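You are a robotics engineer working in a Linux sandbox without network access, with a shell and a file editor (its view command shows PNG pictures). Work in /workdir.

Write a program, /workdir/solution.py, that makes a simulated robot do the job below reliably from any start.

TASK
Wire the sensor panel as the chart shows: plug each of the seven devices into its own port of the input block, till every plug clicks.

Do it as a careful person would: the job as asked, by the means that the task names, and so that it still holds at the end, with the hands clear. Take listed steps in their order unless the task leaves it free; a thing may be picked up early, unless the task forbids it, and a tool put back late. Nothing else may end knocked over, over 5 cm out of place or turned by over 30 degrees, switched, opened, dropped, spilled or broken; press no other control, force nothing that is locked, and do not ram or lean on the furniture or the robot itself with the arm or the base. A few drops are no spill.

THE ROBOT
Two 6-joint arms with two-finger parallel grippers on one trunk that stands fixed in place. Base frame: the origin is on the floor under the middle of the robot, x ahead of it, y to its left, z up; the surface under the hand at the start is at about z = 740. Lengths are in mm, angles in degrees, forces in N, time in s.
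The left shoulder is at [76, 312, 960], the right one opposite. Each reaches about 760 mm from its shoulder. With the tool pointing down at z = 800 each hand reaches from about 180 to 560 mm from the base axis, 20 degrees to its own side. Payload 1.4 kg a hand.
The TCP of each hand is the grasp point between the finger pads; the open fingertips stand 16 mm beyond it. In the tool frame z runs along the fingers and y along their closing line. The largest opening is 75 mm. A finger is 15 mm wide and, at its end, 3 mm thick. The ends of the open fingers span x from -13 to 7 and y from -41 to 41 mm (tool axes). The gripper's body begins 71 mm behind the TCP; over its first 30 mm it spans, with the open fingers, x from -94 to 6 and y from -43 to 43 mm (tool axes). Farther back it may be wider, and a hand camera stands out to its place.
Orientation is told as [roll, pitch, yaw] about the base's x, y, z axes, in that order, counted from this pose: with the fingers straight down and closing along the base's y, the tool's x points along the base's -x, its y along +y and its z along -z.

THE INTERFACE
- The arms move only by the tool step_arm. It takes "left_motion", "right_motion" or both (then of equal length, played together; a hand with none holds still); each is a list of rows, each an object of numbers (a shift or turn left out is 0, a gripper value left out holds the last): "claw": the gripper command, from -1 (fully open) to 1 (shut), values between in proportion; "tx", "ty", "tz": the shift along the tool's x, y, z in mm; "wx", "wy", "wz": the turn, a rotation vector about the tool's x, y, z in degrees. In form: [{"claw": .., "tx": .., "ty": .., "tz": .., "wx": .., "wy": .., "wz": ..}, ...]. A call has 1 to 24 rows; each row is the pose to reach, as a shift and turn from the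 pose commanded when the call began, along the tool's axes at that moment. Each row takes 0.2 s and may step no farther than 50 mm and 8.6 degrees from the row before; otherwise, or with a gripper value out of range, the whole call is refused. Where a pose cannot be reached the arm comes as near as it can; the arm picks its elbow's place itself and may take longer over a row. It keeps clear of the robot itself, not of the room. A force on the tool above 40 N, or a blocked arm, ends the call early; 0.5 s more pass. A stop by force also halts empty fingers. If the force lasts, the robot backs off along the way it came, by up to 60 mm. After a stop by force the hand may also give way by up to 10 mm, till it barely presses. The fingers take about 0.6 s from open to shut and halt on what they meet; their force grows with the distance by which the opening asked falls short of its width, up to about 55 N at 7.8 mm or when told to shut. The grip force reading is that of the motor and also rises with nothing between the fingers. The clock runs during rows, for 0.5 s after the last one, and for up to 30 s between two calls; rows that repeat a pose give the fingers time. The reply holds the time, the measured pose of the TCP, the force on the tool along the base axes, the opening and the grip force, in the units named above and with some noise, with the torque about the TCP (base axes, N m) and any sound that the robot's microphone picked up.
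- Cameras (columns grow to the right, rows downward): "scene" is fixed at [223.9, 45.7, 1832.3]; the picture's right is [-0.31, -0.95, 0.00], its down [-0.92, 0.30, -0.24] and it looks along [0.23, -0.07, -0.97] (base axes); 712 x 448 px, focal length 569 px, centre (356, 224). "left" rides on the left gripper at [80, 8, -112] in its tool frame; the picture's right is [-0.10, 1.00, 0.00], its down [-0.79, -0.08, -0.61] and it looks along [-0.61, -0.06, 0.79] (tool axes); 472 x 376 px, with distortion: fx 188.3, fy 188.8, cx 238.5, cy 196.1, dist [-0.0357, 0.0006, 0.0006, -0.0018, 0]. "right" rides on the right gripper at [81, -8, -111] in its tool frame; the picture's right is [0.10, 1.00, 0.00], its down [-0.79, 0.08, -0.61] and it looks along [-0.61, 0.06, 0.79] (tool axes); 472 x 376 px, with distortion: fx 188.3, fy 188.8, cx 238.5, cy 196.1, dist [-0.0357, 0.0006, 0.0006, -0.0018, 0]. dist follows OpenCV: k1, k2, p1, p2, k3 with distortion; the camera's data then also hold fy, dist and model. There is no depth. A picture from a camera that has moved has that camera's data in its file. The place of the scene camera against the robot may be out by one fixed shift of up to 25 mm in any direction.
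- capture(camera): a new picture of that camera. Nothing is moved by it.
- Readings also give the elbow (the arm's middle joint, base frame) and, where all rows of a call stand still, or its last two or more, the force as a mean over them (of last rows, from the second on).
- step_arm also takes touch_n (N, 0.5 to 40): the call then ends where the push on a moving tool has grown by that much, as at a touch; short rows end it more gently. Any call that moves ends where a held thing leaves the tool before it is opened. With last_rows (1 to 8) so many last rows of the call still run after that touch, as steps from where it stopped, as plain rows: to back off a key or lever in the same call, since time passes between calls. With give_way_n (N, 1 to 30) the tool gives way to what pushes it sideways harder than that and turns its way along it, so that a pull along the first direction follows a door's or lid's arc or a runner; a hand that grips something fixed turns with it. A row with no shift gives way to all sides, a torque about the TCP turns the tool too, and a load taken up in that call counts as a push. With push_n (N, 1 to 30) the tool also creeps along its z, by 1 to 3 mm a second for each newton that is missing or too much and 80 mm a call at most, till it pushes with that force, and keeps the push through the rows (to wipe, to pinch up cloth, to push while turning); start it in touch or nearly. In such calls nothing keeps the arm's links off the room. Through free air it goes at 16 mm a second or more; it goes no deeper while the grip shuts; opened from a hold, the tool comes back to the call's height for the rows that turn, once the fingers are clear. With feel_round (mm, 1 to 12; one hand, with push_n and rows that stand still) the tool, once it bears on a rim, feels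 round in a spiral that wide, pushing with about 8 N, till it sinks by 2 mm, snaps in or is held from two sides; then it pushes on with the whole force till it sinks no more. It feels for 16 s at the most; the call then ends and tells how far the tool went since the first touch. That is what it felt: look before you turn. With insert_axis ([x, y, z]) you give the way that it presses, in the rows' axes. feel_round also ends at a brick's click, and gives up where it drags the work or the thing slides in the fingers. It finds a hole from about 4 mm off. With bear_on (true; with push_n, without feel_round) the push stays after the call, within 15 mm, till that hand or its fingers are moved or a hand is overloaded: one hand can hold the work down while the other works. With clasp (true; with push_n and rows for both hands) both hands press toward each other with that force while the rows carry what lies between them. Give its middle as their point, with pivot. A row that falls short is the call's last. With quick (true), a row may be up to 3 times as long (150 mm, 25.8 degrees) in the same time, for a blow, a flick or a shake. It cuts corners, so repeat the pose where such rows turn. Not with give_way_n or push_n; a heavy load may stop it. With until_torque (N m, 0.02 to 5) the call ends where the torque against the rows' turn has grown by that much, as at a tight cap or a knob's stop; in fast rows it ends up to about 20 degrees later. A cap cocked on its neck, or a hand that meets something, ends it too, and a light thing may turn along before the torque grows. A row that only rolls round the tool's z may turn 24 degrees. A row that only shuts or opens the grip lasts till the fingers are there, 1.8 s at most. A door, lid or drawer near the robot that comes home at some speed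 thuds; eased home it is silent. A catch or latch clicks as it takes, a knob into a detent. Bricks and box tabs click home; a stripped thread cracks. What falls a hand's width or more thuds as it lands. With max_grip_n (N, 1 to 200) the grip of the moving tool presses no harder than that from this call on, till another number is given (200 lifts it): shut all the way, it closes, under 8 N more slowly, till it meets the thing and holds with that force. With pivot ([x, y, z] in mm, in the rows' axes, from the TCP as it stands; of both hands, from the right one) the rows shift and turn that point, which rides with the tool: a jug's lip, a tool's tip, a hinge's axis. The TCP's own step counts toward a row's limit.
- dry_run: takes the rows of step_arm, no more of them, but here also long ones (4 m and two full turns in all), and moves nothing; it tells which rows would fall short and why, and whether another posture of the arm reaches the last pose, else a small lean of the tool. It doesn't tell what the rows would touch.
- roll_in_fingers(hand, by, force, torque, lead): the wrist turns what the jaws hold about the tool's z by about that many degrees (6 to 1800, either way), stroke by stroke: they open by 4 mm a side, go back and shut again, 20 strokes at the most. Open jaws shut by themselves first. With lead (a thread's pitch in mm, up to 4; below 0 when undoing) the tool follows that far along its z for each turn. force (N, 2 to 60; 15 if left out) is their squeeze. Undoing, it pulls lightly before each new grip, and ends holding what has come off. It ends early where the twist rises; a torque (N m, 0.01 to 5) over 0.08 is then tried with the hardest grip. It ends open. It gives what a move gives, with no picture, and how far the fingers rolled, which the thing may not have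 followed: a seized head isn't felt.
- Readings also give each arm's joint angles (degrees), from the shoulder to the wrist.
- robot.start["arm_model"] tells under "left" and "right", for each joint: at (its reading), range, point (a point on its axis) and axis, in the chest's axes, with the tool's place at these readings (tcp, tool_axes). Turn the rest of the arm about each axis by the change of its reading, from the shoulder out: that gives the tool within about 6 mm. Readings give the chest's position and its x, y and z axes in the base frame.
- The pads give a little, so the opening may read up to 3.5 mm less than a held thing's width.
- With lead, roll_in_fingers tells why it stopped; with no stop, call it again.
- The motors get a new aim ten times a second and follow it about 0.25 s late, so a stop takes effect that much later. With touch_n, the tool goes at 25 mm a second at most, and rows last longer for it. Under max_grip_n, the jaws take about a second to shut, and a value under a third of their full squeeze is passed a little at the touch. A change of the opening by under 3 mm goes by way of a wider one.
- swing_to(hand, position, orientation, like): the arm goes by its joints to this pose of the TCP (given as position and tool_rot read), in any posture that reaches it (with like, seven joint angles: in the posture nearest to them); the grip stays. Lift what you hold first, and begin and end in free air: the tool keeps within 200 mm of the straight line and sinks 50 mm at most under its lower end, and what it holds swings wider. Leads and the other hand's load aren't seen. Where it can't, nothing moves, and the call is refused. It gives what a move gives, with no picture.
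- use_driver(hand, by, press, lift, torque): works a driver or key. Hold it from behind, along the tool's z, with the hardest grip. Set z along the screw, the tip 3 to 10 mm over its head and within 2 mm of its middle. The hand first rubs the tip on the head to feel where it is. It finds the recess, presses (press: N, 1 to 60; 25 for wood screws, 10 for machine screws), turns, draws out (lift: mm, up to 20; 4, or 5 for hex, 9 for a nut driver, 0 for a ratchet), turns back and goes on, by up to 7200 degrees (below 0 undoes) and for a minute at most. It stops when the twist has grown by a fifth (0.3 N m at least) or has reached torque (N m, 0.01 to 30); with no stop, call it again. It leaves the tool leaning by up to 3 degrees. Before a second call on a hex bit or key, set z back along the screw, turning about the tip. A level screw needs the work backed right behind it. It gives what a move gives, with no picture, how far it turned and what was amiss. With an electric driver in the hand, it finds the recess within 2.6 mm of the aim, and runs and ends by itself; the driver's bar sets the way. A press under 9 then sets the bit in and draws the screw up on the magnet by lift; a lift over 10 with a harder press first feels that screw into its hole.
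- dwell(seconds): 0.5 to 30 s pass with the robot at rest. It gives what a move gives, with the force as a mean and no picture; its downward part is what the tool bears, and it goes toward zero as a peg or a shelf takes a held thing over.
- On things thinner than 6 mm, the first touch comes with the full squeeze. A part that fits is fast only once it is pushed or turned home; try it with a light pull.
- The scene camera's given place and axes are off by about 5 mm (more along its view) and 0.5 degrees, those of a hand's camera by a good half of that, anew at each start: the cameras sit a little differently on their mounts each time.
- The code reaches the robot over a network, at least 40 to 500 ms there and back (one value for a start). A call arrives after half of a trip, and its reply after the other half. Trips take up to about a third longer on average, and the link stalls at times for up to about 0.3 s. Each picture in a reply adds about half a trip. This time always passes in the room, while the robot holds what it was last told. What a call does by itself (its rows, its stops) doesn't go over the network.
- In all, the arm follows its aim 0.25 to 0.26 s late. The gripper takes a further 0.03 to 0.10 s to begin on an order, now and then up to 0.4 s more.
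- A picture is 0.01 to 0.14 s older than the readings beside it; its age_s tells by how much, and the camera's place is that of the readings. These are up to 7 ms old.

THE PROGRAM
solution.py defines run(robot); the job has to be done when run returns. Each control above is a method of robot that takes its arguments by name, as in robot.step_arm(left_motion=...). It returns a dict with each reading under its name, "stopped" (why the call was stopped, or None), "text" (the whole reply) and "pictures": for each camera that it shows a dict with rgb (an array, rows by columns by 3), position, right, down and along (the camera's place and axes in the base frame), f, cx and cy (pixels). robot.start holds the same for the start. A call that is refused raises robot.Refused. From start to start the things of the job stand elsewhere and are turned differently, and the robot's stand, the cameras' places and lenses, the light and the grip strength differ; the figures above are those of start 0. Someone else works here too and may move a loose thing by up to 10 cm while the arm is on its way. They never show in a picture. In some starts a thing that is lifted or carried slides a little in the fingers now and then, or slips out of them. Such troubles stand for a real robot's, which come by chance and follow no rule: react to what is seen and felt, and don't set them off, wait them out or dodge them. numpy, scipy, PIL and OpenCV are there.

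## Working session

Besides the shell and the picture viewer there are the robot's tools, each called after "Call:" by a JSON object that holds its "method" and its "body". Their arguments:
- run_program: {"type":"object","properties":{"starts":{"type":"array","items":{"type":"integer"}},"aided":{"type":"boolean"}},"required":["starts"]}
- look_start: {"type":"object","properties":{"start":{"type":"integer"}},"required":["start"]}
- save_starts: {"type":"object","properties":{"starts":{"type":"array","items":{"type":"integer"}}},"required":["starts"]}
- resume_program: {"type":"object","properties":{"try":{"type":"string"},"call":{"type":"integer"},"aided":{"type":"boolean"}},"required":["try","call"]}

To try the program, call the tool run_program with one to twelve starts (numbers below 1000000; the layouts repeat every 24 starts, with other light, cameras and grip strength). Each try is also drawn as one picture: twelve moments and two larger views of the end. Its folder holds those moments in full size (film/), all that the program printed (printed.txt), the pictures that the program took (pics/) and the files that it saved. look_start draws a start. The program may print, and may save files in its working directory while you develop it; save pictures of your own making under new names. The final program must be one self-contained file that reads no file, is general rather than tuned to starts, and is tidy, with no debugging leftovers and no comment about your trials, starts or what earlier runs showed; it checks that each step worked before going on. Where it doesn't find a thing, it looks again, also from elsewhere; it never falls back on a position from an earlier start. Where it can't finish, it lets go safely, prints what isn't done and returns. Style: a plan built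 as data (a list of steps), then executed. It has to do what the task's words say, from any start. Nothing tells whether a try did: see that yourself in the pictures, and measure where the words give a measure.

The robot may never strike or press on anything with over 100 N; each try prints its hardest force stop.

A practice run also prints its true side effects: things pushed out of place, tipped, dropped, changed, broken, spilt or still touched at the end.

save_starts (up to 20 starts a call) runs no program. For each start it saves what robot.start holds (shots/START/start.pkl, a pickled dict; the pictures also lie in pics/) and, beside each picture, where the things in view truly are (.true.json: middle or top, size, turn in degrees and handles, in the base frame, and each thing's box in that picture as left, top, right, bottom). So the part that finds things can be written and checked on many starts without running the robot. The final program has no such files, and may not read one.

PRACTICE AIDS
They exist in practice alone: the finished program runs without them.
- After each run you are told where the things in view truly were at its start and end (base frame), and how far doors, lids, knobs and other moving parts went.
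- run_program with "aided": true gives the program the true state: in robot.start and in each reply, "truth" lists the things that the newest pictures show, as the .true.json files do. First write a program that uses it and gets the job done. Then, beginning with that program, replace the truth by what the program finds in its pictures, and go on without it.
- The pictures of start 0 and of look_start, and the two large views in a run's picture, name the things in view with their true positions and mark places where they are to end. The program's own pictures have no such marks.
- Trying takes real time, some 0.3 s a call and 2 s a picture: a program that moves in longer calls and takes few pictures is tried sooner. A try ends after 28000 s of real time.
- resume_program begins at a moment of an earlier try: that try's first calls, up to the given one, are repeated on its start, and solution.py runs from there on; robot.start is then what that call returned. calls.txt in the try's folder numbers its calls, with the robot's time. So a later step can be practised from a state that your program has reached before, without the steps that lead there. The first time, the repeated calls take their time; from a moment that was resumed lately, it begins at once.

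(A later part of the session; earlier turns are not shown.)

```bash
cd /workdir && cat src/j_actions.py
```

```text
# ---------------------------------------------------------------- the job

class Setback(Exception):
    """An attempt has failed; the step starts again from what the pictures show."""


# Places to look from, for the left hand (the right one mirrors them): yaw, tilt, position.
REST, FIRST_REST = (0, 0, (-200, 430, 230)), (0, 0, (-200, 312, 230))
FIRST_VIEWS = [(45, -5, (-40, 140, 200)), (90, -20, (10, 130, 170)), (0, 10, (-40, 80, 150)), (-40, 40, (-40, 170, 130)),
               (20, 0, (-80, 100, 220)), (60, -10, (0, 60, 210))]
SURVEY = [(-10, 25, (-110, 260, 185)), (70, -20, (-120, 260, 185)), (95, -20, (50, 260, 185)), (-60, 15, (10, 290, 185))]
ARCH_VIEWS = [(-15, 35, (-140, 140, 205))]
ATTEMPTS = 8


def link(links, a, others):
    """The best evidence that a cable joins this plug or socket to one of the others."""
    return max([0.0] + [links.get(pair, 0.0) for b in others for pair in ((a, b), (b, a))])


def free_end(socket, plugs, links):
    """Of these plugs the one, if any, whose cable leads to the socket."""
    tail = standing(socket).at(PLUG_LENGTH)
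    ties = {plug: link(links, plug, [socket]) - 0.7 * link(links, plug, plugs) + 0.3 * plug.score - cdist([tail], plug.cable).min() / 300
            for plug in plugs if np.linalg.norm(plug.at(PLUG_LENGTH) - tail) < CABLE_LENGTH}
    note('ties', [(p.at(33).round(), round(t, 2)) for p, t in ties.items()]) #DEV
    return [plug for plug in ties if ties[plug] == max(ties.values()) and ties[plug] > -0.25]


def free_leads(plugs, links, sockets):
    """Those of the plugs whose lead has no end in a socket; those whose other end is in sight, if there are any."""
    plugs = [plug for plug in plugs if link(links, plug, sockets) <= max(0.3, link(links, plug, plugs))]
    return [plug for plug in plugs if link(links, plug, plugs) > 0.2] or plugs


def station(arm, yaw, tilt, position):
    return pose(tool_axes(arm.sign * yaw, tilt), np.multiply(position, [1, arm.sign, 1]))


class Fitting:
    """Gets a held plug from just over a socket into it. Places are told from its mouth: ahead, sideways, up."""

    def __init__(self, arm, held, yaw, mouth, plugged):
        self.arm, self.held, self.yaw, self.mouth, self.plugged = arm, held, yaw, mouth, plugged

    def tip(self):
        return rot(UP, -self.yaw) @ (placed(self.arm.tool(), self.held.tip) - self.mouth)

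    def tool_for(self, tip, give=0.0, lean=None):
        held = self.held if lean is None else swivelled(self.held, lean)
        return upright(held, self.yaw, self.mouth + rot(UP, self.yaw) @ tip, give)

    def press_along(self, goal, speed):
        self.arm.line(goal, speed=speed, free=False, pressing=(self.held.tip, -TOUCH * UP))
        self.arm.look(self.plugged)

    def find_mouth(self, give):
        """The camera can't tell well how far ahead the plug is. So its nose is set on the near rim and slid on till it drops in."""
        arm = self.arm
        for behind, aside in ((7, 0), (10, 0), (4, 1.5), (7, -1.5)):
            above = self.tool_for([-behind, aside, 6], give)
            arm.line(above, speed=0.3)
            arm.look(self.plugged)
            arm.settle(above, self.held.tip, [2.5, 1.0, 2.5], 2)
            note('before', 'yaw', self.yaw, 'give', give, 'tip', self.tip()) #DEV
            truth('before', arm, self.held) #DEV
            arm.line(shifted(above, -8 * UP), speed=0.08, free=False)
            rim = self.tip()[2]
            self.press_along(self.tool_for([16 - behind, aside, rim - 0.7], give), 0.015)
            note('lowered tip', self.tip(), 'rim', rim.round(1)) #DEV
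            truth('lowered', arm, self.held) #DEV
            if self.tip()[2] < rim - 2 and self.tip()[0] < 14 - behind and abs(self.tip()[1]) < 4:
                return True
            self.withdraw()
        return False

    def told_lean(self, beyond=0.0):
        """How the plug must lean in the fingers for its nose to be so far beyond the middle of the socket."""
        T, back = self.arm.tool(), back_of(self.held)
        run = (self.mouth + beyond * heading(self.yaw) - placed(T, self.held.at(back)))[:2]
        x, _, z = [*run, -math.sqrt(max(back ** 2 - run @ run, 1))] @ T[:3, :3]
        return math.degrees(math.atan2(x, z))

    def stand_up(self, lean):
        """Raises the wrist while the socket holds the plug's nose, so that the plug turns to this lean in a light grip."""
        self.arm.grip(0, max_grip_n=LIGHT_GRIP)
        behind, depth = 4.5, self.tip()[2] - 1
        for _ in range(3):
            self.press_along(self.tool_for([-behind, 0, depth], lean=lean), 0.15)
            self.held = swivelled(self.held, self.told_lean())
            note('stood up, lean', round(lean_of(self.held)), 'tip', self.tip(), 'gap', self.arm.gap) #DEV
            truth('stood', self.arm, self.held) #DEV
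            if lean_of(self.held) < lean + 4:
                break
            behind += 0.6 * (lean_of(self.held) - lean)
        self.arm.grip(0, max_grip_n=200)

    def push(self, gives):
        """Pushes while rocking the hand to each of these angles, till the plug clicks."""
        arm = self.arm
        for give in gives:
            if not arm.clicked:
                arm.ease_to(arm.leaning(self.tool_for([0, 0, self.tip()[2] - 3], give), self.held.tip, -PUSH * UP), 8)
                note('pressed', give, 'F', _DEV['last'][arm.side + '_ft_force'], 'tip', self.tip(), arm.clicked) #DEV
                truth('pressed', arm, self.held, True) #DEV
        arm.relax()
        return arm.clicked

    def push_home(self):
        """A plug only latches upright, and how it leans in the fingers is known to a few degrees at best."""
        surprise = self.told_lean(beyond=2.0) - lean_of(self.held)
        self.held = swivelled(self.held, lean_of(self.held) + surprise * np.interp(abs(surprise), [3, 8], [0.3, 0.7]))
        note('lean', round(lean_of(self.held)), 'surprise', round(surprise)) #DEV
        if lean_of(self.held) > PUSH_LEAN + 6:
            self.stand_up(PUSH_LEAN - 2)
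        if self.push([1, 6]):
            return True
        self.stand_up(PUSH_LEAN - 9)
        return self.push([3, 9, 15, -3])

    def withdraw(self):
        """Draws the plug clear of the socket, pulling harder while it sticks."""
        arm = self.arm
        for pull in (3, 10, 18, 26):
            arm.ease_to(arm.leaning(self.tool_for([0, 0, self.tip()[2] + 6], 3), self.held.tip, pull * UP), 5)
            note('pulled', pull, self.tip()) #DEV
            if self.tip()[2] > 2:
                break
        arm.line(self.tool_for([0, 0, ABOVE_SOCKET]), speed=0.3, free=False)


class Job:

    def __init__(self, robot):
        self.arms = {side: Arm(robot, side) for side in ('left', 'right')}
        self.bench = Bench()
        self.views = []

    # ---- getting about

    def look(self, arm):
        return arm.look(self.bench.plugged)

    def go(self, arm, goal, gap=None, held=None, strain=None, speed=1.0):
        """Takes the hand round the obstacles to the goal. Tells whether it got there."""
        balls = laden_balls(held) if held else hand_balls(max(gap or 0, 2 * round(arm.gap / 2)))
        path = route(arm, self.bench, goal, balls, strain)
        arrived = path is not None and not arm.follow(path, gap, speed)['cut']
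        if held and arm.gap < 1.5:
            raise Setback('the lead has slipped out of the fingers')
        return arrived

    def rest(self, side):
        arm = self.arms[side]
        goal = station(arm, *(REST if arm.sightings else FIRST_REST))
        if apart(arm.tool(), goal)[0] > 80:
            self.bench.arrange()
            if not self.go(arm, goal):
                arm.follow([arm.joints_for(goal, arm.rest)])
        return apart(arm.tool(), goal)[0] < 100

    def find_panel(self, side):
        """Learns where the panel is for this arm, and where the fingers are for its camera."""
        arm, views = self.arms[side], []
        for place in FIRST_VIEWS:
            q = arm.joints_for(station(arm, *place), arm.rest)
            if q is None:
                continue
            arm.follow([q], MAX_GAP)
            if not arm.sightings:
                view = arm.snapshot()
                T, share, _ = find_panel(view, TABLE_Z)
                note('first lock', share, inv(T @ inv(view.told))[:3, 3]) #DEV
                if share < 0.6:
                    continue
                panel = view.told @ inv(T)
                turn = math.degrees(math.atan2(panel[1, 0], panel[0, 0]))
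                arm.base = inv(pose(rot(UP, turn), [*panel[:2, 3], TABLE_Z]))
            views.append(self.look(arm))
            if len(arm.sightings) >= 4:
                break
        self.bench.note_table([view for view in views if view.locked])
        return len(arm.sightings) >= 2 and arm.find_fingers(views)

    def survey(self, arm, colours, places):
        """Looks over this arm's side of the table. Gives the loose plugs, and for each the evidence of where its cable ends."""
        bench = self.bench
        bench.arrange()
        if apart(arm.tool(), station(arm, *places[-1]))[0] < apart(arm.tool(), station(arm, *places[0]))[0]:
            places = places[::-1]
        self.views = []
        for place in places:
            if self.go(arm, station(arm, *place), 0.0):
                self.views.append(self.look(arm))
        bench.note_table(self.views)
        area = Bench.CELLS[bench.top & (arm.sign * Bench.CELLS[..., 1] > -40)][:, :2]
        bench.loose[arm.sign], links = [], {}
        for colour in colours:
            plugs = find_plugs(self.views, colour, area, [standing(socket) for socket in bench.plugged])
            sockets = [socket for socket in bench.plugged if colour_of(socket) == colour and not any(socket in pair for pair in bench.arches)]
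            ends, names = plugs + [standing(socket) for socket in sockets], plugs + sockets
            for name, plug in zip(names, ends):
                endings, loose_end = trace_cable(self.views, plug, ends)
                links.update({(name, names[number]): evidence for number, (evidence, _) in endings.items()})
                plug.cable = max(endings.values(), key=lambda ending: ending[0], default=loose_end)[1]
            bench.loose[arm.sign] += plugs
        number = {plug: i for i, plug in enumerate(bench.loose[arm.sign])} #DEV
        note('survey', [(i, p.colour[0], round(p.score, 2), *p.at(33).round().astype(int), round(bearing_of(p.axis)), round(rise_of(p.axis))) for p, i in number.items()], {(number.get(a, a), number.get(b, b)): round(float(v), 2) for (a, b), v in links.items()}) #DEV
        note('seated', {s: round(plug_score(self.views, standing(s)), 2) for s in SOCKETS if SOCKETS[s][1] * arm.sign > 0}, bench.plugged) #DEV
        keep_scene(self, arm) #DEV
        return bench.loose[arm.sign], links

    # ---- handling a plug

    def choose(self, arm, plugs):
        """A plug and the best grip on it. Far leads go first."""
        choices = []
        for plug in plugs:
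            self.bench.arrange(but=plug)
            best = None
            for grips in (low_grips, top_grips, turned_grips, cable_grips):
                best = best_grip(arm, self.bench, grips(plug), best.cost if best else 50) or best
            choices += [(best.cost - 5 * plug.score - plug.tip[0] / 30, plug, best)] if best else []
        note('choices', [(p.at(33)[:2].round(), g.way, round(g.cost, 1)) for _, p, g in choices]) #DEV
        if not choices:
            raise Setback('no plug can be taken')
        note('chosen', min(choices, key=lambda choice: choice[0])[2].way) #DEV
        return min(choices, key=lambda choice: choice[0])[1:]

    def refit(self, arm, plug, grip, earlier_views):
        """Looks at the plug again, and gives the grip as it has to be now."""
        view = self.look(arm)
        if earlier_views:
            seen = fit_plug(earlier_views + [view] * 3, plug, 2.5, 6)
        else:
            seen = slide_plug(view, plug, unit([plug.axis, np.cross(plug.axis, UP)]), [3.0, 3.0], turn=6.0)
        note('refit', seen.at(30) - plug.at(30), round(bearing_of(seen.axis) - bearing_of(plug.axis)), round(rise_of(seen.axis)), round(seen.score, 2), round(plug_score([view], seen), 2)) #DEV
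        if plug_score([view], seen) < 0.2:
            if grip.plug is plug:
                raise Setback('the plug is not where it was')
            return grip
        R = Rotation.align_vectors([seen.axis], [plug.axis])[0].as_matrix()
        change = pose(R, seen.tip - R @ plug.tip) if grip.plug is plug else np.eye(4)
        plug.tip, plug.axis = seen.tip, seen.axis
        return replace(grip, tool=change @ grip.tool)

    def pick(self, arm, plug, grip):
        """Takes the plug and lifts it. Gives its pose in the tool's frame."""
        bench, on_plug = self.bench, grip.plug is plug
        bench.arrange()
        bench.failed_grips.append(grip.tool)
        if not self.go(arm, shifted(grip.tool, ABOVE_PLUG * UP), grip.gap):
            raise Setback('the way to the plug is blocked')
        grip = self.refit(arm, plug, grip, self.views)
        if not arm.line(shifted(grip.tool, 14 * UP), speed=0.4):
            raise Setback('the plug is out of reach')
        grip = self.refit(arm, plug, grip, [])
        arm.settle(shifted(grip.tool, 12 * UP), PAD, [2.5, 2.5, 6], 2)
        held = self.between_fingers(arm, grip, 2.0 * on_plug, self.touch_down(arm, grip.tool))
        arm.send([arm.leaning(arm.tool(), PAD, -1.5 * UP)] * 3, 0)
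        arm.line(shifted(arm.tool(), 30 * UP), speed=0.5, gap=0)
        if on_plug:
            held = self.check_hold(arm, held)
        elif arm.gap < 1.5:
            raise Setback('the cable is not in the fingers')
        bench.failed_grips.pop()
        bench.lift(plug)
        return held

    def touch_down(self, arm, goal):
        """Lowers the hand to the goal, and on till the fingertips bear on the table if that is near. Tells whether it is."""
        spare = fingertip_height(goal, arm.gap)
        for deeper in spare + np.array([5, 10, 15]) if spare < 7 else [1]:
            arm.line(shifted(goal, -deeper * UP), speed=0.2, free=False)
            if arm.tool()[2, 3] > goal[2, 3] - deeper + 3.5:
                break
        return spare < 7

    def between_fingers(self, arm, grip, doubt, on_table):
        """Looks at the plug between the open fingers. Gives the pose in the tool's frame that it will have when they close."""
        view, plug = self.look(arm), grip.plug
        T = arm.tool()
        note('at grip, tool off', T[:3, 3] - grip.tool[:3, 3], 'tips', fingertip_height(T, arm.gap).round(1)) #DEV
        if T[2, 3] > grip.tool[2, 3] + 6.5:
            raise Setback('a finger stands on something')
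        if doubt:
            seen = slide_plug(view, plug, unit([plug.axis, np.cross(plug.axis, UP)]), [doubt, 2.0], turn=doubt)
            plug = seen if seen.score > 0.2 else plug
        if on_table:        # the touch tells the hand's height better than the pictures do
            T = shifted(T, -0.8 * np.clip(fingertip_height(T, arm.gap), -7, 3) * UP)
        lying = moved(plug, inv(T))
        axis = unit(lying.axis * [1, 0, 1])
        held = Plug(plug.colour, lying.at(grip.back) * [1, 0, 1] + grip.back * axis, axis)
        note('held back', round((held.tip - PAD) @ axis, 1), 'deep', round(np.cross(axis, held.tip - PAD)[1], 1), 'side', lying.at(grip.back)[1].round(1), 'lean', round(math.degrees(math.atan2(axis[0], axis[2]))), 'score', round(plug.score, 2)) #DEV
        truth('lying', arm, held) #DEV
        return held

    def check_hold(self, arm, held):
        """Looks how far the plug has slid along its axis; fails if it is not in the fingers."""
        view = self.look(arm)
        T = view.T @ inv(arm.mount)
        seen = moved(slide_plug(view, moved(held, T), (T[:3, :3] @ held.axis)[None], [5.0]), inv(T))
        note('hold gap', arm.gap, 'slide', round((seen.tip - held.tip) @ held.axis, 1), 'score', round(seen.score, 2), 'tip', seen.tip) #DEV
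        truth('hold', arm, seen) #DEV
        if not 10 < arm.gap < 18.5:
            raise Setback('the plug is not in the fingers')
        return seen if seen.score > 0.25 else held

    def lay_out(self, arm, held, socket):
        """Lets the lead's free end dangle, and sets it down where the way to the socket will leave it easy to take."""
        watch('picked', self, arm) #DEV
        goal = hang_pose(arm, self.bench, held, socket)
        if goal is not None and self.go(arm, goal, held=held):
            watch('hung', self, arm) #DEV
            arm.line(shifted(goal, -75 * UP), speed=0.2)
            watch('sunk', self, arm) #DEV

    def insert(self, arm, held, socket, strain):
        """Carries the held plug to the socket, pushes it home and lets go of it."""
        bench, mouth = self.bench, SOCKETS[socket]
        for yaw, give in approaches(arm, bench, held, socket)[:3]:
            if self.go(arm, upright(held, yaw, mouth + ABOVE_SOCKET * UP, give), held=held, strain=strain, speed=0.6):
                break
        else:
            raise Setback('the way to the socket is blocked')
        watch('hover', self, arm) #DEV
        held, arm.clicked = self.check_hold(arm, held), False
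        if not fits_socket(held):
            raise Setback('the plug has slid in the fingers')
        fitting = Fitting(arm, held, yaw, mouth, bench.plugged)
        if not (fitting.find_mouth(give) and fitting.push_home()):
            fitting.withdraw()
            raise Setback('the plug does not go in')
        bench.plugged.append(socket)
        arm.grip(RELEASE_GAP)
        arm.line(backed_off(arm.tool(), yaw), speed=0.5)

    def lay_down(self, arm, held, socket, strain):
        """Puts the held plug on the table; `socket` holds the lead's other end, if any does."""
        goal = lay_down_pose(arm, self.bench, held, socket)
        path = None if goal is None else route(arm, self.bench, shifted(goal, 25 * UP), laden_balls(held), strain)
        if path is not None and not arm.follow(path, speed=0.6)['cut']:
            arm.line(goal, speed=0.3, free=False)

    def let_go(self, arm):
        arm.grip(OPEN_GAP)
        arm.line(shifted(arm.tool(), 45 * UP), speed=0.5)

    def plug_in(self, socket, mate):
        """Plugs a lead into the socket: the one that hangs from the socket `mate` if that is plugged, else a free one."""
        side = 'left' if SOCKETS[socket][1] > 0 else 'right'
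        arm, bench, colour = self.arms[side], self.bench, colour_of(socket)
        tethered = mate in bench.plugged
        if socket in bench.plugged or socket in PORTS and not tethered:
            return socket in bench.plugged
        bench.forget_tries()
        colours = {colour_of(device) for device, port in WIRING if SOCKETS[device][1] * arm.sign > 0 and port not in bench.plugged}
        self.rest('left' if side == 'right' else 'right')
        for _ in range(ATTEMPTS):
            held, holder = None, mate if tethered else None

            def strain(T):
                span = np.linalg.norm(placed(T, held.at(PLUG_LENGTH)) - standing(mate).at(PLUG_LENGTH))
                return (max(span - TETHER + 30, 0) / 10) ** 2 if tethered else 0.0
            try:
                plugs, links = self.survey(arm, sorted(colours), SURVEY + ARCH_VIEWS * tethered)
                wanted = [plug for plug in plugs if plug.colour == colour]
                wanted = free_end(mate, wanted, links) if tethered else free_leads(wanted, links, bench.plugged)
                plug, grip = self.choose(arm, wanted)
                held = self.pick(arm, plug, grip)
                if not fits_socket(held):
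                    raise Setback('the grip is not fit for a socket')
                if not tethered:
                    self.lay_out(arm, held, socket)
                self.insert(arm, held, socket, strain)
                if tethered:
                    bench.arches[mate, socket] = arch(standing(mate), standing(socket))
                return True
            except Setback as setback:
                note('SETBACK', socket, setback) #DEV
                if held is not None and arm.gap > 1.5:
                    self.lay_down(arm, held, holder, strain)
                self.let_go(arm)
        return False


def make_plan():
    plan = [(step, side) for step in (Job.rest,) for side in ('left', 'right')]
    plan += [(step, side) for side in ('left', 'right') for step in (Job.find_panel, Job.rest)]
    for device, port in WIRING:
        plan += [(Job.plug_in, device, port), (Job.plug_in, port, device)]
    return plan + [(Job.rest, side) for side in ('left', 'right')]


def run(robot):
    job = Job(robot)
    for step, *arguments in make_plan():
        note('=== STEP', step.__name__, arguments) #DEV
        if not step(job, *arguments):
            print('Not done:', step.__name__, *arguments)
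            if step is Job.find_panel:
                return
```

```bash
cd /workdir && cat src/c_panel.py src/d_hand.py src/e_plugs.py src/f_chain.py
```

```text
# ---------------------------------------------------------------- the panel
# Panel frame: origin on the table under the panel's middle, x away from the robot, y to the left.

PLATE, BLOCK = (104.6, 184.5), (95.2, 51.5)        # half sizes
DEVICE_HALF_WIDTH, DEVICE_FROM, DEVICE_TO = 14.9, 113.0, 181.5
PLATE_TOP = 8.3
BOX_TOP, SOCKET_TOP = PLATE_TOP + 22.0, PLATE_TOP + 27.6
DEVICE_SOCKET_Y, PORT_Y = 127.9, 21.0
BORE = {'yellow': 4.2, 'green': 5.05, 'black': 5.9}
DEVICES = {'NETWORK': (72, 1, 'green'), 'BIN A': (24, 1, 'yellow'), 'BIN B': (-24, 1, 'yellow'), 'BIN C': (-72, 1, 'yellow'),
           'SUPPLY': (72, -1, 'black'), 'NEST': (24, -1, 'yellow'), 'VACUUM': (-24, -1, 'yellow')}
PORTS = {'NET': (72, 1, 'green'), '1': (24, 1, 'yellow'), '3': (-24, 1, 'yellow'), '5': (-72, 1, 'yellow'),
         '24 V': (72, -1, 'black'), '2': (24, -1, 'yellow'), '6': (-72, -1, 'yellow')}
SOCKETS = {name: np.array([x, side * y, SOCKET_TOP])
           for table, y in ((DEVICES, DEVICE_SOCKET_Y), (PORTS, PORT_Y)) for name, (x, side, _) in table.items()}
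CAP = np.array([-24, -PORT_Y, PLATE_TOP + 32.7])


def device_box(name):
    x, side, _ = DEVICES[name]
    near, far = sorted([side * DEVICE_FROM, side * DEVICE_TO])
    return np.array([x - DEVICE_HALF_WIDTH, near, PLATE_TOP]), np.array([x + DEVICE_HALF_WIDTH, far, BOX_TOP])


def panel_outline():
    outline = Outline()
    outline.add_box([-PLATE[0], -PLATE[1], 0], [*PLATE, PLATE_TOP], 'yellow', 1, 5)
    outline.add_box([-BLOCK[0], -BLOCK[1], PLATE_TOP], [*BLOCK, BOX_TOP], 'light', 0, 5)
    for name, (x, side, colour) in DEVICES.items():
        channel, sign = ('light', -1) if colour == 'black' else (colour, 1)
        outline.add_box(*device_box(name), channel, sign, 4)
        for edge, y in itertools.product((-1, 1), np.linspace(145, 177, 8)):
            outline.add([x + 8.3 * edge, side * y, BOX_TOP + 0.2], [0, 1, 0], [edge, 0, 0], channel, -sign)
    for name, (_, _, colour) in {**DEVICES, **PORTS}.items():
        outline.add_dark_disc(SOCKETS[name], BORE[colour], name)
    outline.add_dark_disc(CAP, 9.1)
    for x, y in itertools.product((-96, 96), (-90, 90)):
        outline.add_dark_disc(np.array([x, y, PLATE_TOP]), 3.35)
    return outline.finish()


PANEL = panel_outline()


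def panel_pattern(points):
    """Weights of table, yellow and green at these points of the panel's plan."""
    x, y = points[..., 0], points[..., 1]
    beyond = np.maximum(np.abs(x) - PLATE[0], np.abs(y) - PLATE[1])
    weights = np.stack([np.where(beyond < 0, -1.0, 0.5 * (beyond < 25)), -1.0 * (beyond < 0), 0.0 * x], -1)
    for name, (_, _, colour) in DEVICES.items():
        low, high = device_box(name)
        if colour != 'black':
            weights[(x > low[0]) & (x < high[0]) & (y > low[1]) & (y < high[1]), 1 if colour == 'yellow' else 2] = 3.0
    return weights.astype(np.float32)


def find_panel(view, table_z):
    """Searches a whole picture for the panel. Gives the camera's pose in the panel frame, share and information."""
    cell, eye = 4.0, view.told[:3, 3]
    xs, ys = eye[0] + np.arange(-500, 501, cell), eye[1] + np.arange(-600, 601, cell)
    uv = view.project(grid(xs, ys, [table_z + 0.7 * BOX_TOP]).reshape(len(xs), len(ys), 3), view.told)
    yellow, green = sample(view.channel['yellow'], uv), sample(view.channel['green'], uv)
    plan = np.dstack([ramp(-yellow, 0.08, 0.16), ramp(yellow, 0.25, 0.45), ramp(green, 0.3, 0.5) * (yellow > -0.1)])
    plan = (plan * view.shows(uv)[..., None]).astype(np.float32)
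    span = np.arange(-232, 233, cell)
    cells = grid(span, span, [0]).reshape(len(span), len(span), 3)
    guesses = []
    for turn in range(-32, 33, 4):
        score = cv2.matchTemplate(plan, panel_pattern(cells @ rot(UP, turn)), cv2.TM_CCORR)
        i, j = np.unravel_index(score.argmax(), score.shape)
        guesses.append((score[i, j], turn, xs[i] - span[0], ys[j] - span[0]))
    _, turn, x, y = max(guesses)
    return lock_on_panel(view, inv(pose(rot(UP, turn), [x, y, table_z])) @ view.told)


def lock_on_panel(view, T, without=()):
    """Fits the panel's outline from a rough pose, starting again from poses near it until the fit is clear."""
    random = np.random.default_rng(0)
    in_sight = PANEL.point[view.shows(view.project(PANEL.point, T))]
    middle = pose(np.eye(3), in_sight.mean(0) if len(in_sight) else np.zeros(3))
    best = (T, 0.0, np.zeros((6, 6)))
    for attempt in range(16):
        jolt = random.normal(size=6) * [5, 5, 8, 0.05, 0.05, 0.03] * (attempt > 0)
        guess = nudged(middle, jolt) @ inv(middle) @ (best[0] if attempt % 2 else T)
        fit = PANEL.track(view, guess, [12, 12, 10, 8, 8, 6, 6, 5, 4, 3, 2, 2], (20, 0.08), without)
        best = max(best, fit, key=lambda fit: fit[1])
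        if best[1] > 0.7:
            break
    return best


# ---------------------------------------------------------------- the hand's shape (tool frame)

PAD = np.array([0.0, 0.0, 11.0])        # the point between the pads that is put on a plug's axis
FINGER_Z = [-52, -40, -32, -25, -20, -12, -8, 0, 3, 13, 16]
FINGER_BACK = [-92, -48, -36, -31.8, -28.8, -24, -21.7, -16.5, -14.6, -5.2, -3]     # x of the slanted edge
FINGER_THICKNESS = [25, 19.2, 15.9, 12.9, 10.8, 7.4, 6.6, 5.1, 4.6, 2.8, 2.5]
FINGER_FRONT = 7.0      # x of the straight edge, on the camera's side


def hand_silhouette(gap):
    """Convex pieces of the gripper that its own camera sees."""
    def piece(outline, side=1, offset=0.0):
        return np.array([[FINGER_FRONT, side * (offset + y), z] for y, z in outline], float)
    pieces = [piece([(-37, -63), (37, -63), (38, -90), (20, -101), (20, -112), (-20, -112), (-20, -101), (-38, -90)])]
    for side in (-1, 1):
        pieces.append(np.vstack([piece([(0, 16), (3, 16), (7.4, -12), (0, -12)], side, gap / 2), [-25, side * gap / 2, -12]]))
        pieces.append(np.vstack([piece([(0, -12), (7.4, -12), (21, -42), (25, -62), (10, -80), (0, -80)], side, gap / 2),
                                 [[-25, side * gap / 2, -12], [-60, side * gap / 2, -60]]]))
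    return pieces


def finger_outline(gap):
    outline, faces = Outline(), ([1, 0, 0], [-1, 0, 0])
    for side in (-1, 1):
        def outer(z):
            return np.array([FINGER_FRONT, side * (gap / 2 + np.interp(z, FINGER_Z, FINGER_THICKNESS)), z])

        def inner(z):
            return np.array([np.interp(z, FINGER_Z, FINGER_BACK), side * gap / 2, z])

        for edge, out, lowest in ((outer, side, -39), (inner, -side, -31)):
            for z in np.arange(lowest, 13, 1.5):
                outline.add(edge(z), unit(edge(z + 0.3) - edge(z - 0.3)), [0, out, 0], 'light', -1, faces)
        for y in (0.3, 0.8, 1.3):
            outline.add([FINGER_FRONT, side * (gap / 2 + y), 14.6], [0, 1, 0], UP, 'light', -1, faces)
    return outline.finish()


@functools.lru_cache
def hand_balls(gap):
    """Balls (x, y, z, radius) that fill the fingers, the gripper's body, the wrist and the camera on its stalk."""
    balls = [[x, y, z, 12] for x, y, z in grid([-82, -57, -32, -6], [-31, -10, 10, 31], [-76, -95])]
    balls += [[-44, 0, -130, 35], [-44, 0, -167, 45], [-44, 0, -230, 45], [87, -6, -119, 15], [87, 6, -119, 15]]
    balls += [[x, 0, -128, 10] for x in (5, 25, 45, 65)] + [[-94, y, -71, 0] for y in (-43, -21, 0, 21, 43)]
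    for side, z in itertools.product((-1, 1), (16, 13, 8, 3, -4, -12, -22, -32, -42, -52)):
        back, thickness = np.interp(z, FINGER_Z, FINGER_BACK), np.interp(z, FINGER_Z, FINGER_THICKNESS)
        for x in np.linspace(back, FINGER_FRONT, 2 + int((FINGER_FRONT - back) / 12)):
            taper = np.interp(x, [back, FINGER_FRONT], [0.6 if z > -50 else 1, 1])
            balls += [[x, side * (gap / 2 + y), z, 0] for y in (0, thickness * taper)]
    return np.array(balls, float)


# ---------------------------------------------------------------- plugs and cables

PLUG_LENGTH, BODY_FROM, BODY_TO, BODY_RADIUS, REST_HEIGHT = 54.0, 22.0, 40.0, 7.6, 8.0
CABLE_RADIUS, CABLE_LENGTH, CABLE_STEP = 2.3, 295.0, 7.0


def plug_radius(back):
    """Radius of a plug so far behind its tip: nose, nut, coloured body, taper, cable."""
    return np.interp(back, [0, 10.9, 11, BODY_FROM - 0.1, BODY_FROM, BODY_TO, PLUG_LENGTH], [5, 5, 9, 9, BODY_RADIUS, BODY_RADIUS, CABLE_RADIUS + 0.5])


def plug_probes():
    """Places on and beside a plug (back from the tip, sideways), and whether they should have its colour."""
    probes = []
    for back in np.arange(25, 53, 3.0):
        radius = plug_radius(back)
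        probes += [(back, side * (radius - 1.5), 1) for side in (-1, 1)] + [(back, side * (radius + 1.5), -1) for side in (-1, 1)]
    for side in (-4.5, -1.5, 1.5, 4.5):
        probes += [(BODY_FROM + step, side, 1) for step in (1.5, 3.5)] + [(BODY_FROM - step, side, -1) for step in (1.5, 3.5)]
    probes += [(back, 0, 1) for back in (30, 38, 46, 55)] + [(back, side * 12, -1) for back in (28, 42) for side in (-1, 1)]
    return np.array(probes).T


PROBE_BACK, PROBE_SIDE, PROBE_SIGN = plug_probes()
PROBE_RISE = np.sqrt(np.maximum(plug_radius(np.maximum(PROBE_BACK, BODY_FROM)) ** 2 - PROBE_SIDE ** 2, 0)) * (PROBE_BACK < BODY_FROM + 4)


@dataclass(eq=False)
class Plug:
    colour: str
    tip: np.ndarray
    axis: np.ndarray        # the way the nose points
    score: float = 0.0
    cable: np.ndarray = None        # points along its cable

    def at(self, back):
        return self.tip - np.multiply.outer(back, self.axis)


def tint(view, colour, widened=False):
    """Per pixel: 0.5 where it has this colour, -0.5 where it has not; and whether the pixel can tell."""
    if (colour, widened) not in view.tints:
        r, g, b = np.moveaxis(view.rgb, 2, 0)
        if colour == 'yellow':
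            level = ramp(view.channel['yellow'], 0.05, 0.5)
        elif colour == 'green':
            level = ramp((g - np.maximum(r, 0.8 * b)) / (r + g + b + 40), 0.02, 0.18)
        else:
            bright = (view.rgb.max(2) + 1.5 * np.maximum(b - r, 0)) / view.table_level
            around = cv2.morphologyEx(cv2.blur(bright, (3, 3)), cv2.MORPH_CLOSE, np.ones((27, 27)))       # allows for shadows
            level = 1 - ramp(bright / np.clip(around, 0.55, 1.5), 0.33, 0.65)
        alike = [device_box(name) for name in DEVICES if colour in (DEVICES[name][2], 'black')]
        alike += [PANEL.boxes[1]] * (colour == 'black')
        known = ~view.blind & ~(view.cover([grid(*zip(low, high + [0, 0, 4])) for low, high in alike], 2) & (level > 0.2))
        known[[0, -1]] = known[:, [0, -1]] = False
        level = cv2.dilate(level * known, np.ones((3, 3))) if widened else level
        view.tints[colour, widened] = np.dstack([(level - 0.5) * known, known]).astype(np.float32)
    return view.tints[colour, widened]


def probe_plugs(view, colour, tips, axes):
    """How well each probe of each supposed plug agrees with the picture, and whether it is in sight."""
    toward = view.T[:3, 3] - (tips - 30 * axes)
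    side = unit(np.cross(axes, toward))
    points = (tips[:, None] - PROBE_BACK[:, None] * axes[:, None] + PROBE_SIDE[:, None] * side[:, None]
              + PROBE_RISE[:, None] * np.cross(side, axes)[:, None])
    seen = sample(tint(view, colour), view.project(points))
    clear = ~PANEL.hides(view.T[:3, 3], tips - 30 * axes)[:, None]
    return 2 * seen[..., 0] * PROBE_SIGN * clear, seen[..., 1] * clear


def plug_evidence(views, colour, tips, axes):
    """Agreement (up to 1) of the probes on each plug and of those beside it; what few pictures show counts for less."""
    groups = np.stack([PROBE_SIGN > 0, PROBE_SIGN < 0], 1).astype(np.float32)
    agreement, count = 0.0, 0.3 * groups.sum(0)
    for view in views:
        agrees, known = probe_plugs(view, colour, tips, axes)
        agreement, count = agreement + agrees @ groups, count + known @ groups
    return agreement / count


def plug_score(views, plug):
    evidence = plug_evidence(views, plug.colour, plug.tip[None], plug.axis[None])
    return float(min(evidence.mean(), evidence.min() + 0.25))


def climb(score, start, spread, rounds=9, count=160):
    """Cross-entropy search for the highest score near `start`."""
    random = np.random.default_rng(0)
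    mean, covariance = np.array(start, float), np.diag(np.square(spread))
    for _ in range(rounds):
        trials = random.multivariate_normal(mean, covariance, count)
        best = trials[np.argsort(score(trials))[-count // 8:]]
        covariance = 0.25 * covariance + 0.75 * (best - mean).T @ (best - mean) / len(best)
        mean = best.mean(0)
    return mean


def fit_plug(views, plug, shift=3.0, turn=8.0):
    """The plug's pose refined against the pictures. It can't lie in the table, and mostly lies on it."""
    def unpack(trials):
        axes = heading(trials[:, 3], trials[:, 4])
        return trials[:, :3] + 30 * axes, axes

    def score(trials):
        tips, axes = unpack(trials)
        lowest = np.min([tips[:, 2] - back * axes[:, 2] - radius for back, radius in ((2, 4), (12, 8), (36, 7.6))], 0)
        return plug_evidence(views, plug.colour, tips, axes).mean(1) - 0.006 * np.minimum(np.abs(lowest), 4 - np.minimum(lowest, 0))

    start = [*plug.at(30), bearing_of(plug.axis), rise_of(plug.axis)]
    tips, axes = unpack(climb(score, start, [shift] * 3 + [turn] * 2)[None])
    fitted = Plug(plug.colour, tips[0], axes[0])
    fitted.score = plug_score(views, fitted)
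    if abs(fitted.axis[2] - 0.07) < 0.1 and fitted.at(30)[2] < REST_HEIGHT + 2:
        fitted.axis = unit(fitted.axis * [1, 1, 0])
        fitted.tip = np.array([*fitted.tip[:2], REST_HEIGHT])
    return fitted


def slide_plug(view, plug, directions, spread, turn=0.0):
    """The plug shifted along these directions only, and turned about the vertical, to where one picture shows it."""
    spread = np.r_[spread, max(turn, 1e-3)]

    def unpack(trials):
        axes = heading(bearing_of(plug.axis) + trials[:, -1], rise_of(plug.axis))
        return plug.at(30) + trials[:, :-1] @ directions + 30 * axes, axes

    def score(trials):
        return plug_evidence([view], plug.colour, *unpack(trials)).mean(1) - ((trials / spread) ** 2).sum(1) / 150

    best = climb(score, np.zeros(len(spread)), spread, rounds=6, count=120)[None]
    tips, axes = unpack(best)
    return Plug(plug.colour, tips[0], axes[0], score(best)[0])


def is_credible(views, plug):
    """A loose plug is seen from two places, rests on something, and a cable leaves it."""
    spine = plug.at(np.arange(2, PLUG_LENGTH, 5))
    room = np.minimum(PANEL.distance(spine), spine[:, 2]) - plug_radius(np.arange(2, PLUG_LENGTH, 5))
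    return (plug.score > 0.3 and -4 < room.min() < 14 and sum(plug_score([view], plug) > 0.25 for view in views) >= 2
            and cable_evidence(views, plug.colour, plug.at(np.array([56.0, 60, 64]))).mean() > 0.1)


def find_plugs(views, colour, area, seated):
    """The plugs of one colour over these points (x, y) of the table, other than the seated ones."""
    seeds = np.vstack([np.c_[area, np.full(len(area), z)] for z in np.arange(REST_HEIGHT, 50, 5.5)])
    cross = np.array([[0, 0, 0], [4.5, 0, 0], [-4.5, 0, 0], [0, 4.5, 0], [0, -4.5, 0]])
    for offsets, needed in ((cross[:1], 0.1), (cross, 0.15)):
        seen = sum(sample(tint(view, colour), view.project(seeds[:, None] + offsets)).mean(1) for view in views)
        level = seen[:, 0] / (seen[:, 1] + 0.5)
        seeds, level = seeds[level > needed], level[level > needed]
    seeds = seeds[np.argsort(-level)]
    seeds = seeds[PANEL.distance(seeds) > 5]
    axes = heading(*grid(np.arange(0, 360, 15), [0, -22]).T)
    guesses = []
    while len(seeds) and len(guesses) < 150:
        scores = plug_evidence(views, colour, seeds[0] + 32 * axes, axes).mean(1)
        guesses.append(Plug(colour, seeds[0] + 32 * axes[scores.argmax()], axes[scores.argmax()], scores.max()))
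        seeds = seeds[np.linalg.norm(seeds - seeds[0], axis=1) > 6]
    plugs = []

    def is_new(plug):
        return all(np.linalg.norm(other.at(np.arange(20, 54, 4)) - plug.at(32), axis=1).min() > least
                   for others, least in ((plugs, 11), (seated, 15)) for other in others)

    for guess in sorted(guesses, key=lambda plug: -plug.score)[:40]:
        if guess.score > 0.2 and is_new(guess):
            plug = fit_plug(views, guess)
            if is_new(plug) and is_credible(views, plug):
                plugs.append(plug)
    return plugs


def cable_evidence(views, colour, points):
    """Above zero where the pictures agree that a cable of this colour may be."""
    total, count = 0.0, 0.0
    for view in views:
        level, known = sample(tint(view, colour, widened=True), view.project(points)).T
        known = known * ~PANEL.hides(view.T[:3, 3], points)
        total, count = total + known * np.clip(4 * level + 0.6, -1.4, 1.0), count + known
    return total / np.maximum(count, 3)


def trace_cable(views, plug, others):
    """Follows a plug's cable through the pictures. Gives (evidence, path) for each of the other plugs it may end at."""
    step, width = CABLE_STEP, 120
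    bends = np.vstack([[0, 0], 0.2 * heading(np.arange(0, 360, 60))[:, :2], 0.45 * heading(np.arange(0, 360, 30))[:, :2]])
    paths, ways, scores = plug.at(PLUG_LENGTH) + grid(*[[-1.5, 0, 1.5]] * 3)[:, None], np.tile(-plug.axis, (27, 1)), np.zeros(27)
    endings = {}
    for count in range(1, int((CABLE_LENGTH + 30) / step)):
        across = unit(np.cross(ways, [0.01, 0.02, 1]))
        turned = unit(ways[:, None] + bends[:, :1] * across[:, None] + bends[:, 1:] * np.cross(ways, across)[:, None]).reshape(-1, 3)
        parent = np.repeat(np.arange(len(ways)), len(bends))
        points = paths[parent, -1] + step * turned
        points[:, 2] = np.maximum(points[:, 2], CABLE_RADIUS)
        turned = unit(points - paths[parent, -1])
        total = scores[parent] + cable_evidence(views, plug.colour, points) - 2.5 * ((turned - ways[parent]) ** 2).sum(1)
        order = np.argsort(-total)
        cells = np.round(points[order] / 3.5) @ [1e6, 1e3, 1]
        keep = order[np.sort(np.unique(cells, return_index=True)[1])[:width]]
        paths, ways, scores = np.concatenate([paths[parent[keep]], points[keep, None]], 1), turned[keep], total[keep]
        if count * step > CABLE_LENGTH - 35:
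            for number, other in enumerate(others):
                arrived = (np.linalg.norm(paths[:, -1] - other.at(PLUG_LENGTH), axis=1) < 7) & (ways @ other.axis > 0.6)
                if other is not plug and arrived.any() and scores[arrived][0] / count > endings.get(number, (-9,))[0]:
                    endings[number] = (scores[arrived][0] / count, paths[arrived][0])
    return endings, (scores[0] / count, paths[0])


# ---------------------------------------------------------------- the arms

class Chain:
    """An arm's kinematics in the base frame."""

    JOINTS = [0, 1, 3, 4, 5, 6]

    def __init__(self, start, side):
        model, chest = start['arm_model'][side], np.array(start['chest position'])
        self.at = np.array(model['at'])[self.JOINTS]
        self.low, self.high = np.array(model['range'])[self.JOINTS].T
        self.point = np.array(model['point'])[self.JOINTS] + chest
        self.axis = unit(model['axis'])[self.JOINTS]
        self.tool = pose(squared_up(model['tool_axes']), model['tcp'] + chest)

    def forward(self, q):
        """The tool's pose, and a point and the direction of each joint's axis."""
        R, p = np.eye(3), np.zeros(3)
        points, axes = [], []
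        for axis, point, angle in zip(self.axis, self.point, np.radians(q - self.at)):
            points.append(R @ point + p)
            axes.append(R @ axis)
            turn = cv2.Rodrigues(axis * angle)[0]
            p, R = p + R @ (point - turn @ point), R @ turn
        return pose(R, p) @ self.tool, np.array(points), np.array(axes)

    def solve(self, T, q, margin):
        """Joint angles for T, at least `margin` degrees within their ranges, and by how much they miss it."""
        low, high = self.low + margin, self.high - margin
        low[2] += 5 * margin        # a stretched elbow positions poorly
        q = np.clip(q, low, high)
        for _ in range(25):
            (F, points, axes), before = self.forward(q), q
            error = np.r_[T[:3, 3] - F[:3, 3], 200 * cv2.Rodrigues(T[:3, :3] @ F[:3, :3].T)[0].ravel()]
            if np.linalg.norm(error) < 0.1:
                break
            J = np.vstack([np.cross(axes, F[:3, 3] - points).T, 200 * axes.T])
            step = np.degrees(np.linalg.solve(J.T @ J + 30 * np.eye(6), J.T @ error))
            q = np.clip(q + step / max(1, np.abs(step).max() / 25), low, high)
            if np.abs(q - before).max() < 0.002:
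                break
        return q, np.linalg.norm(error)
```

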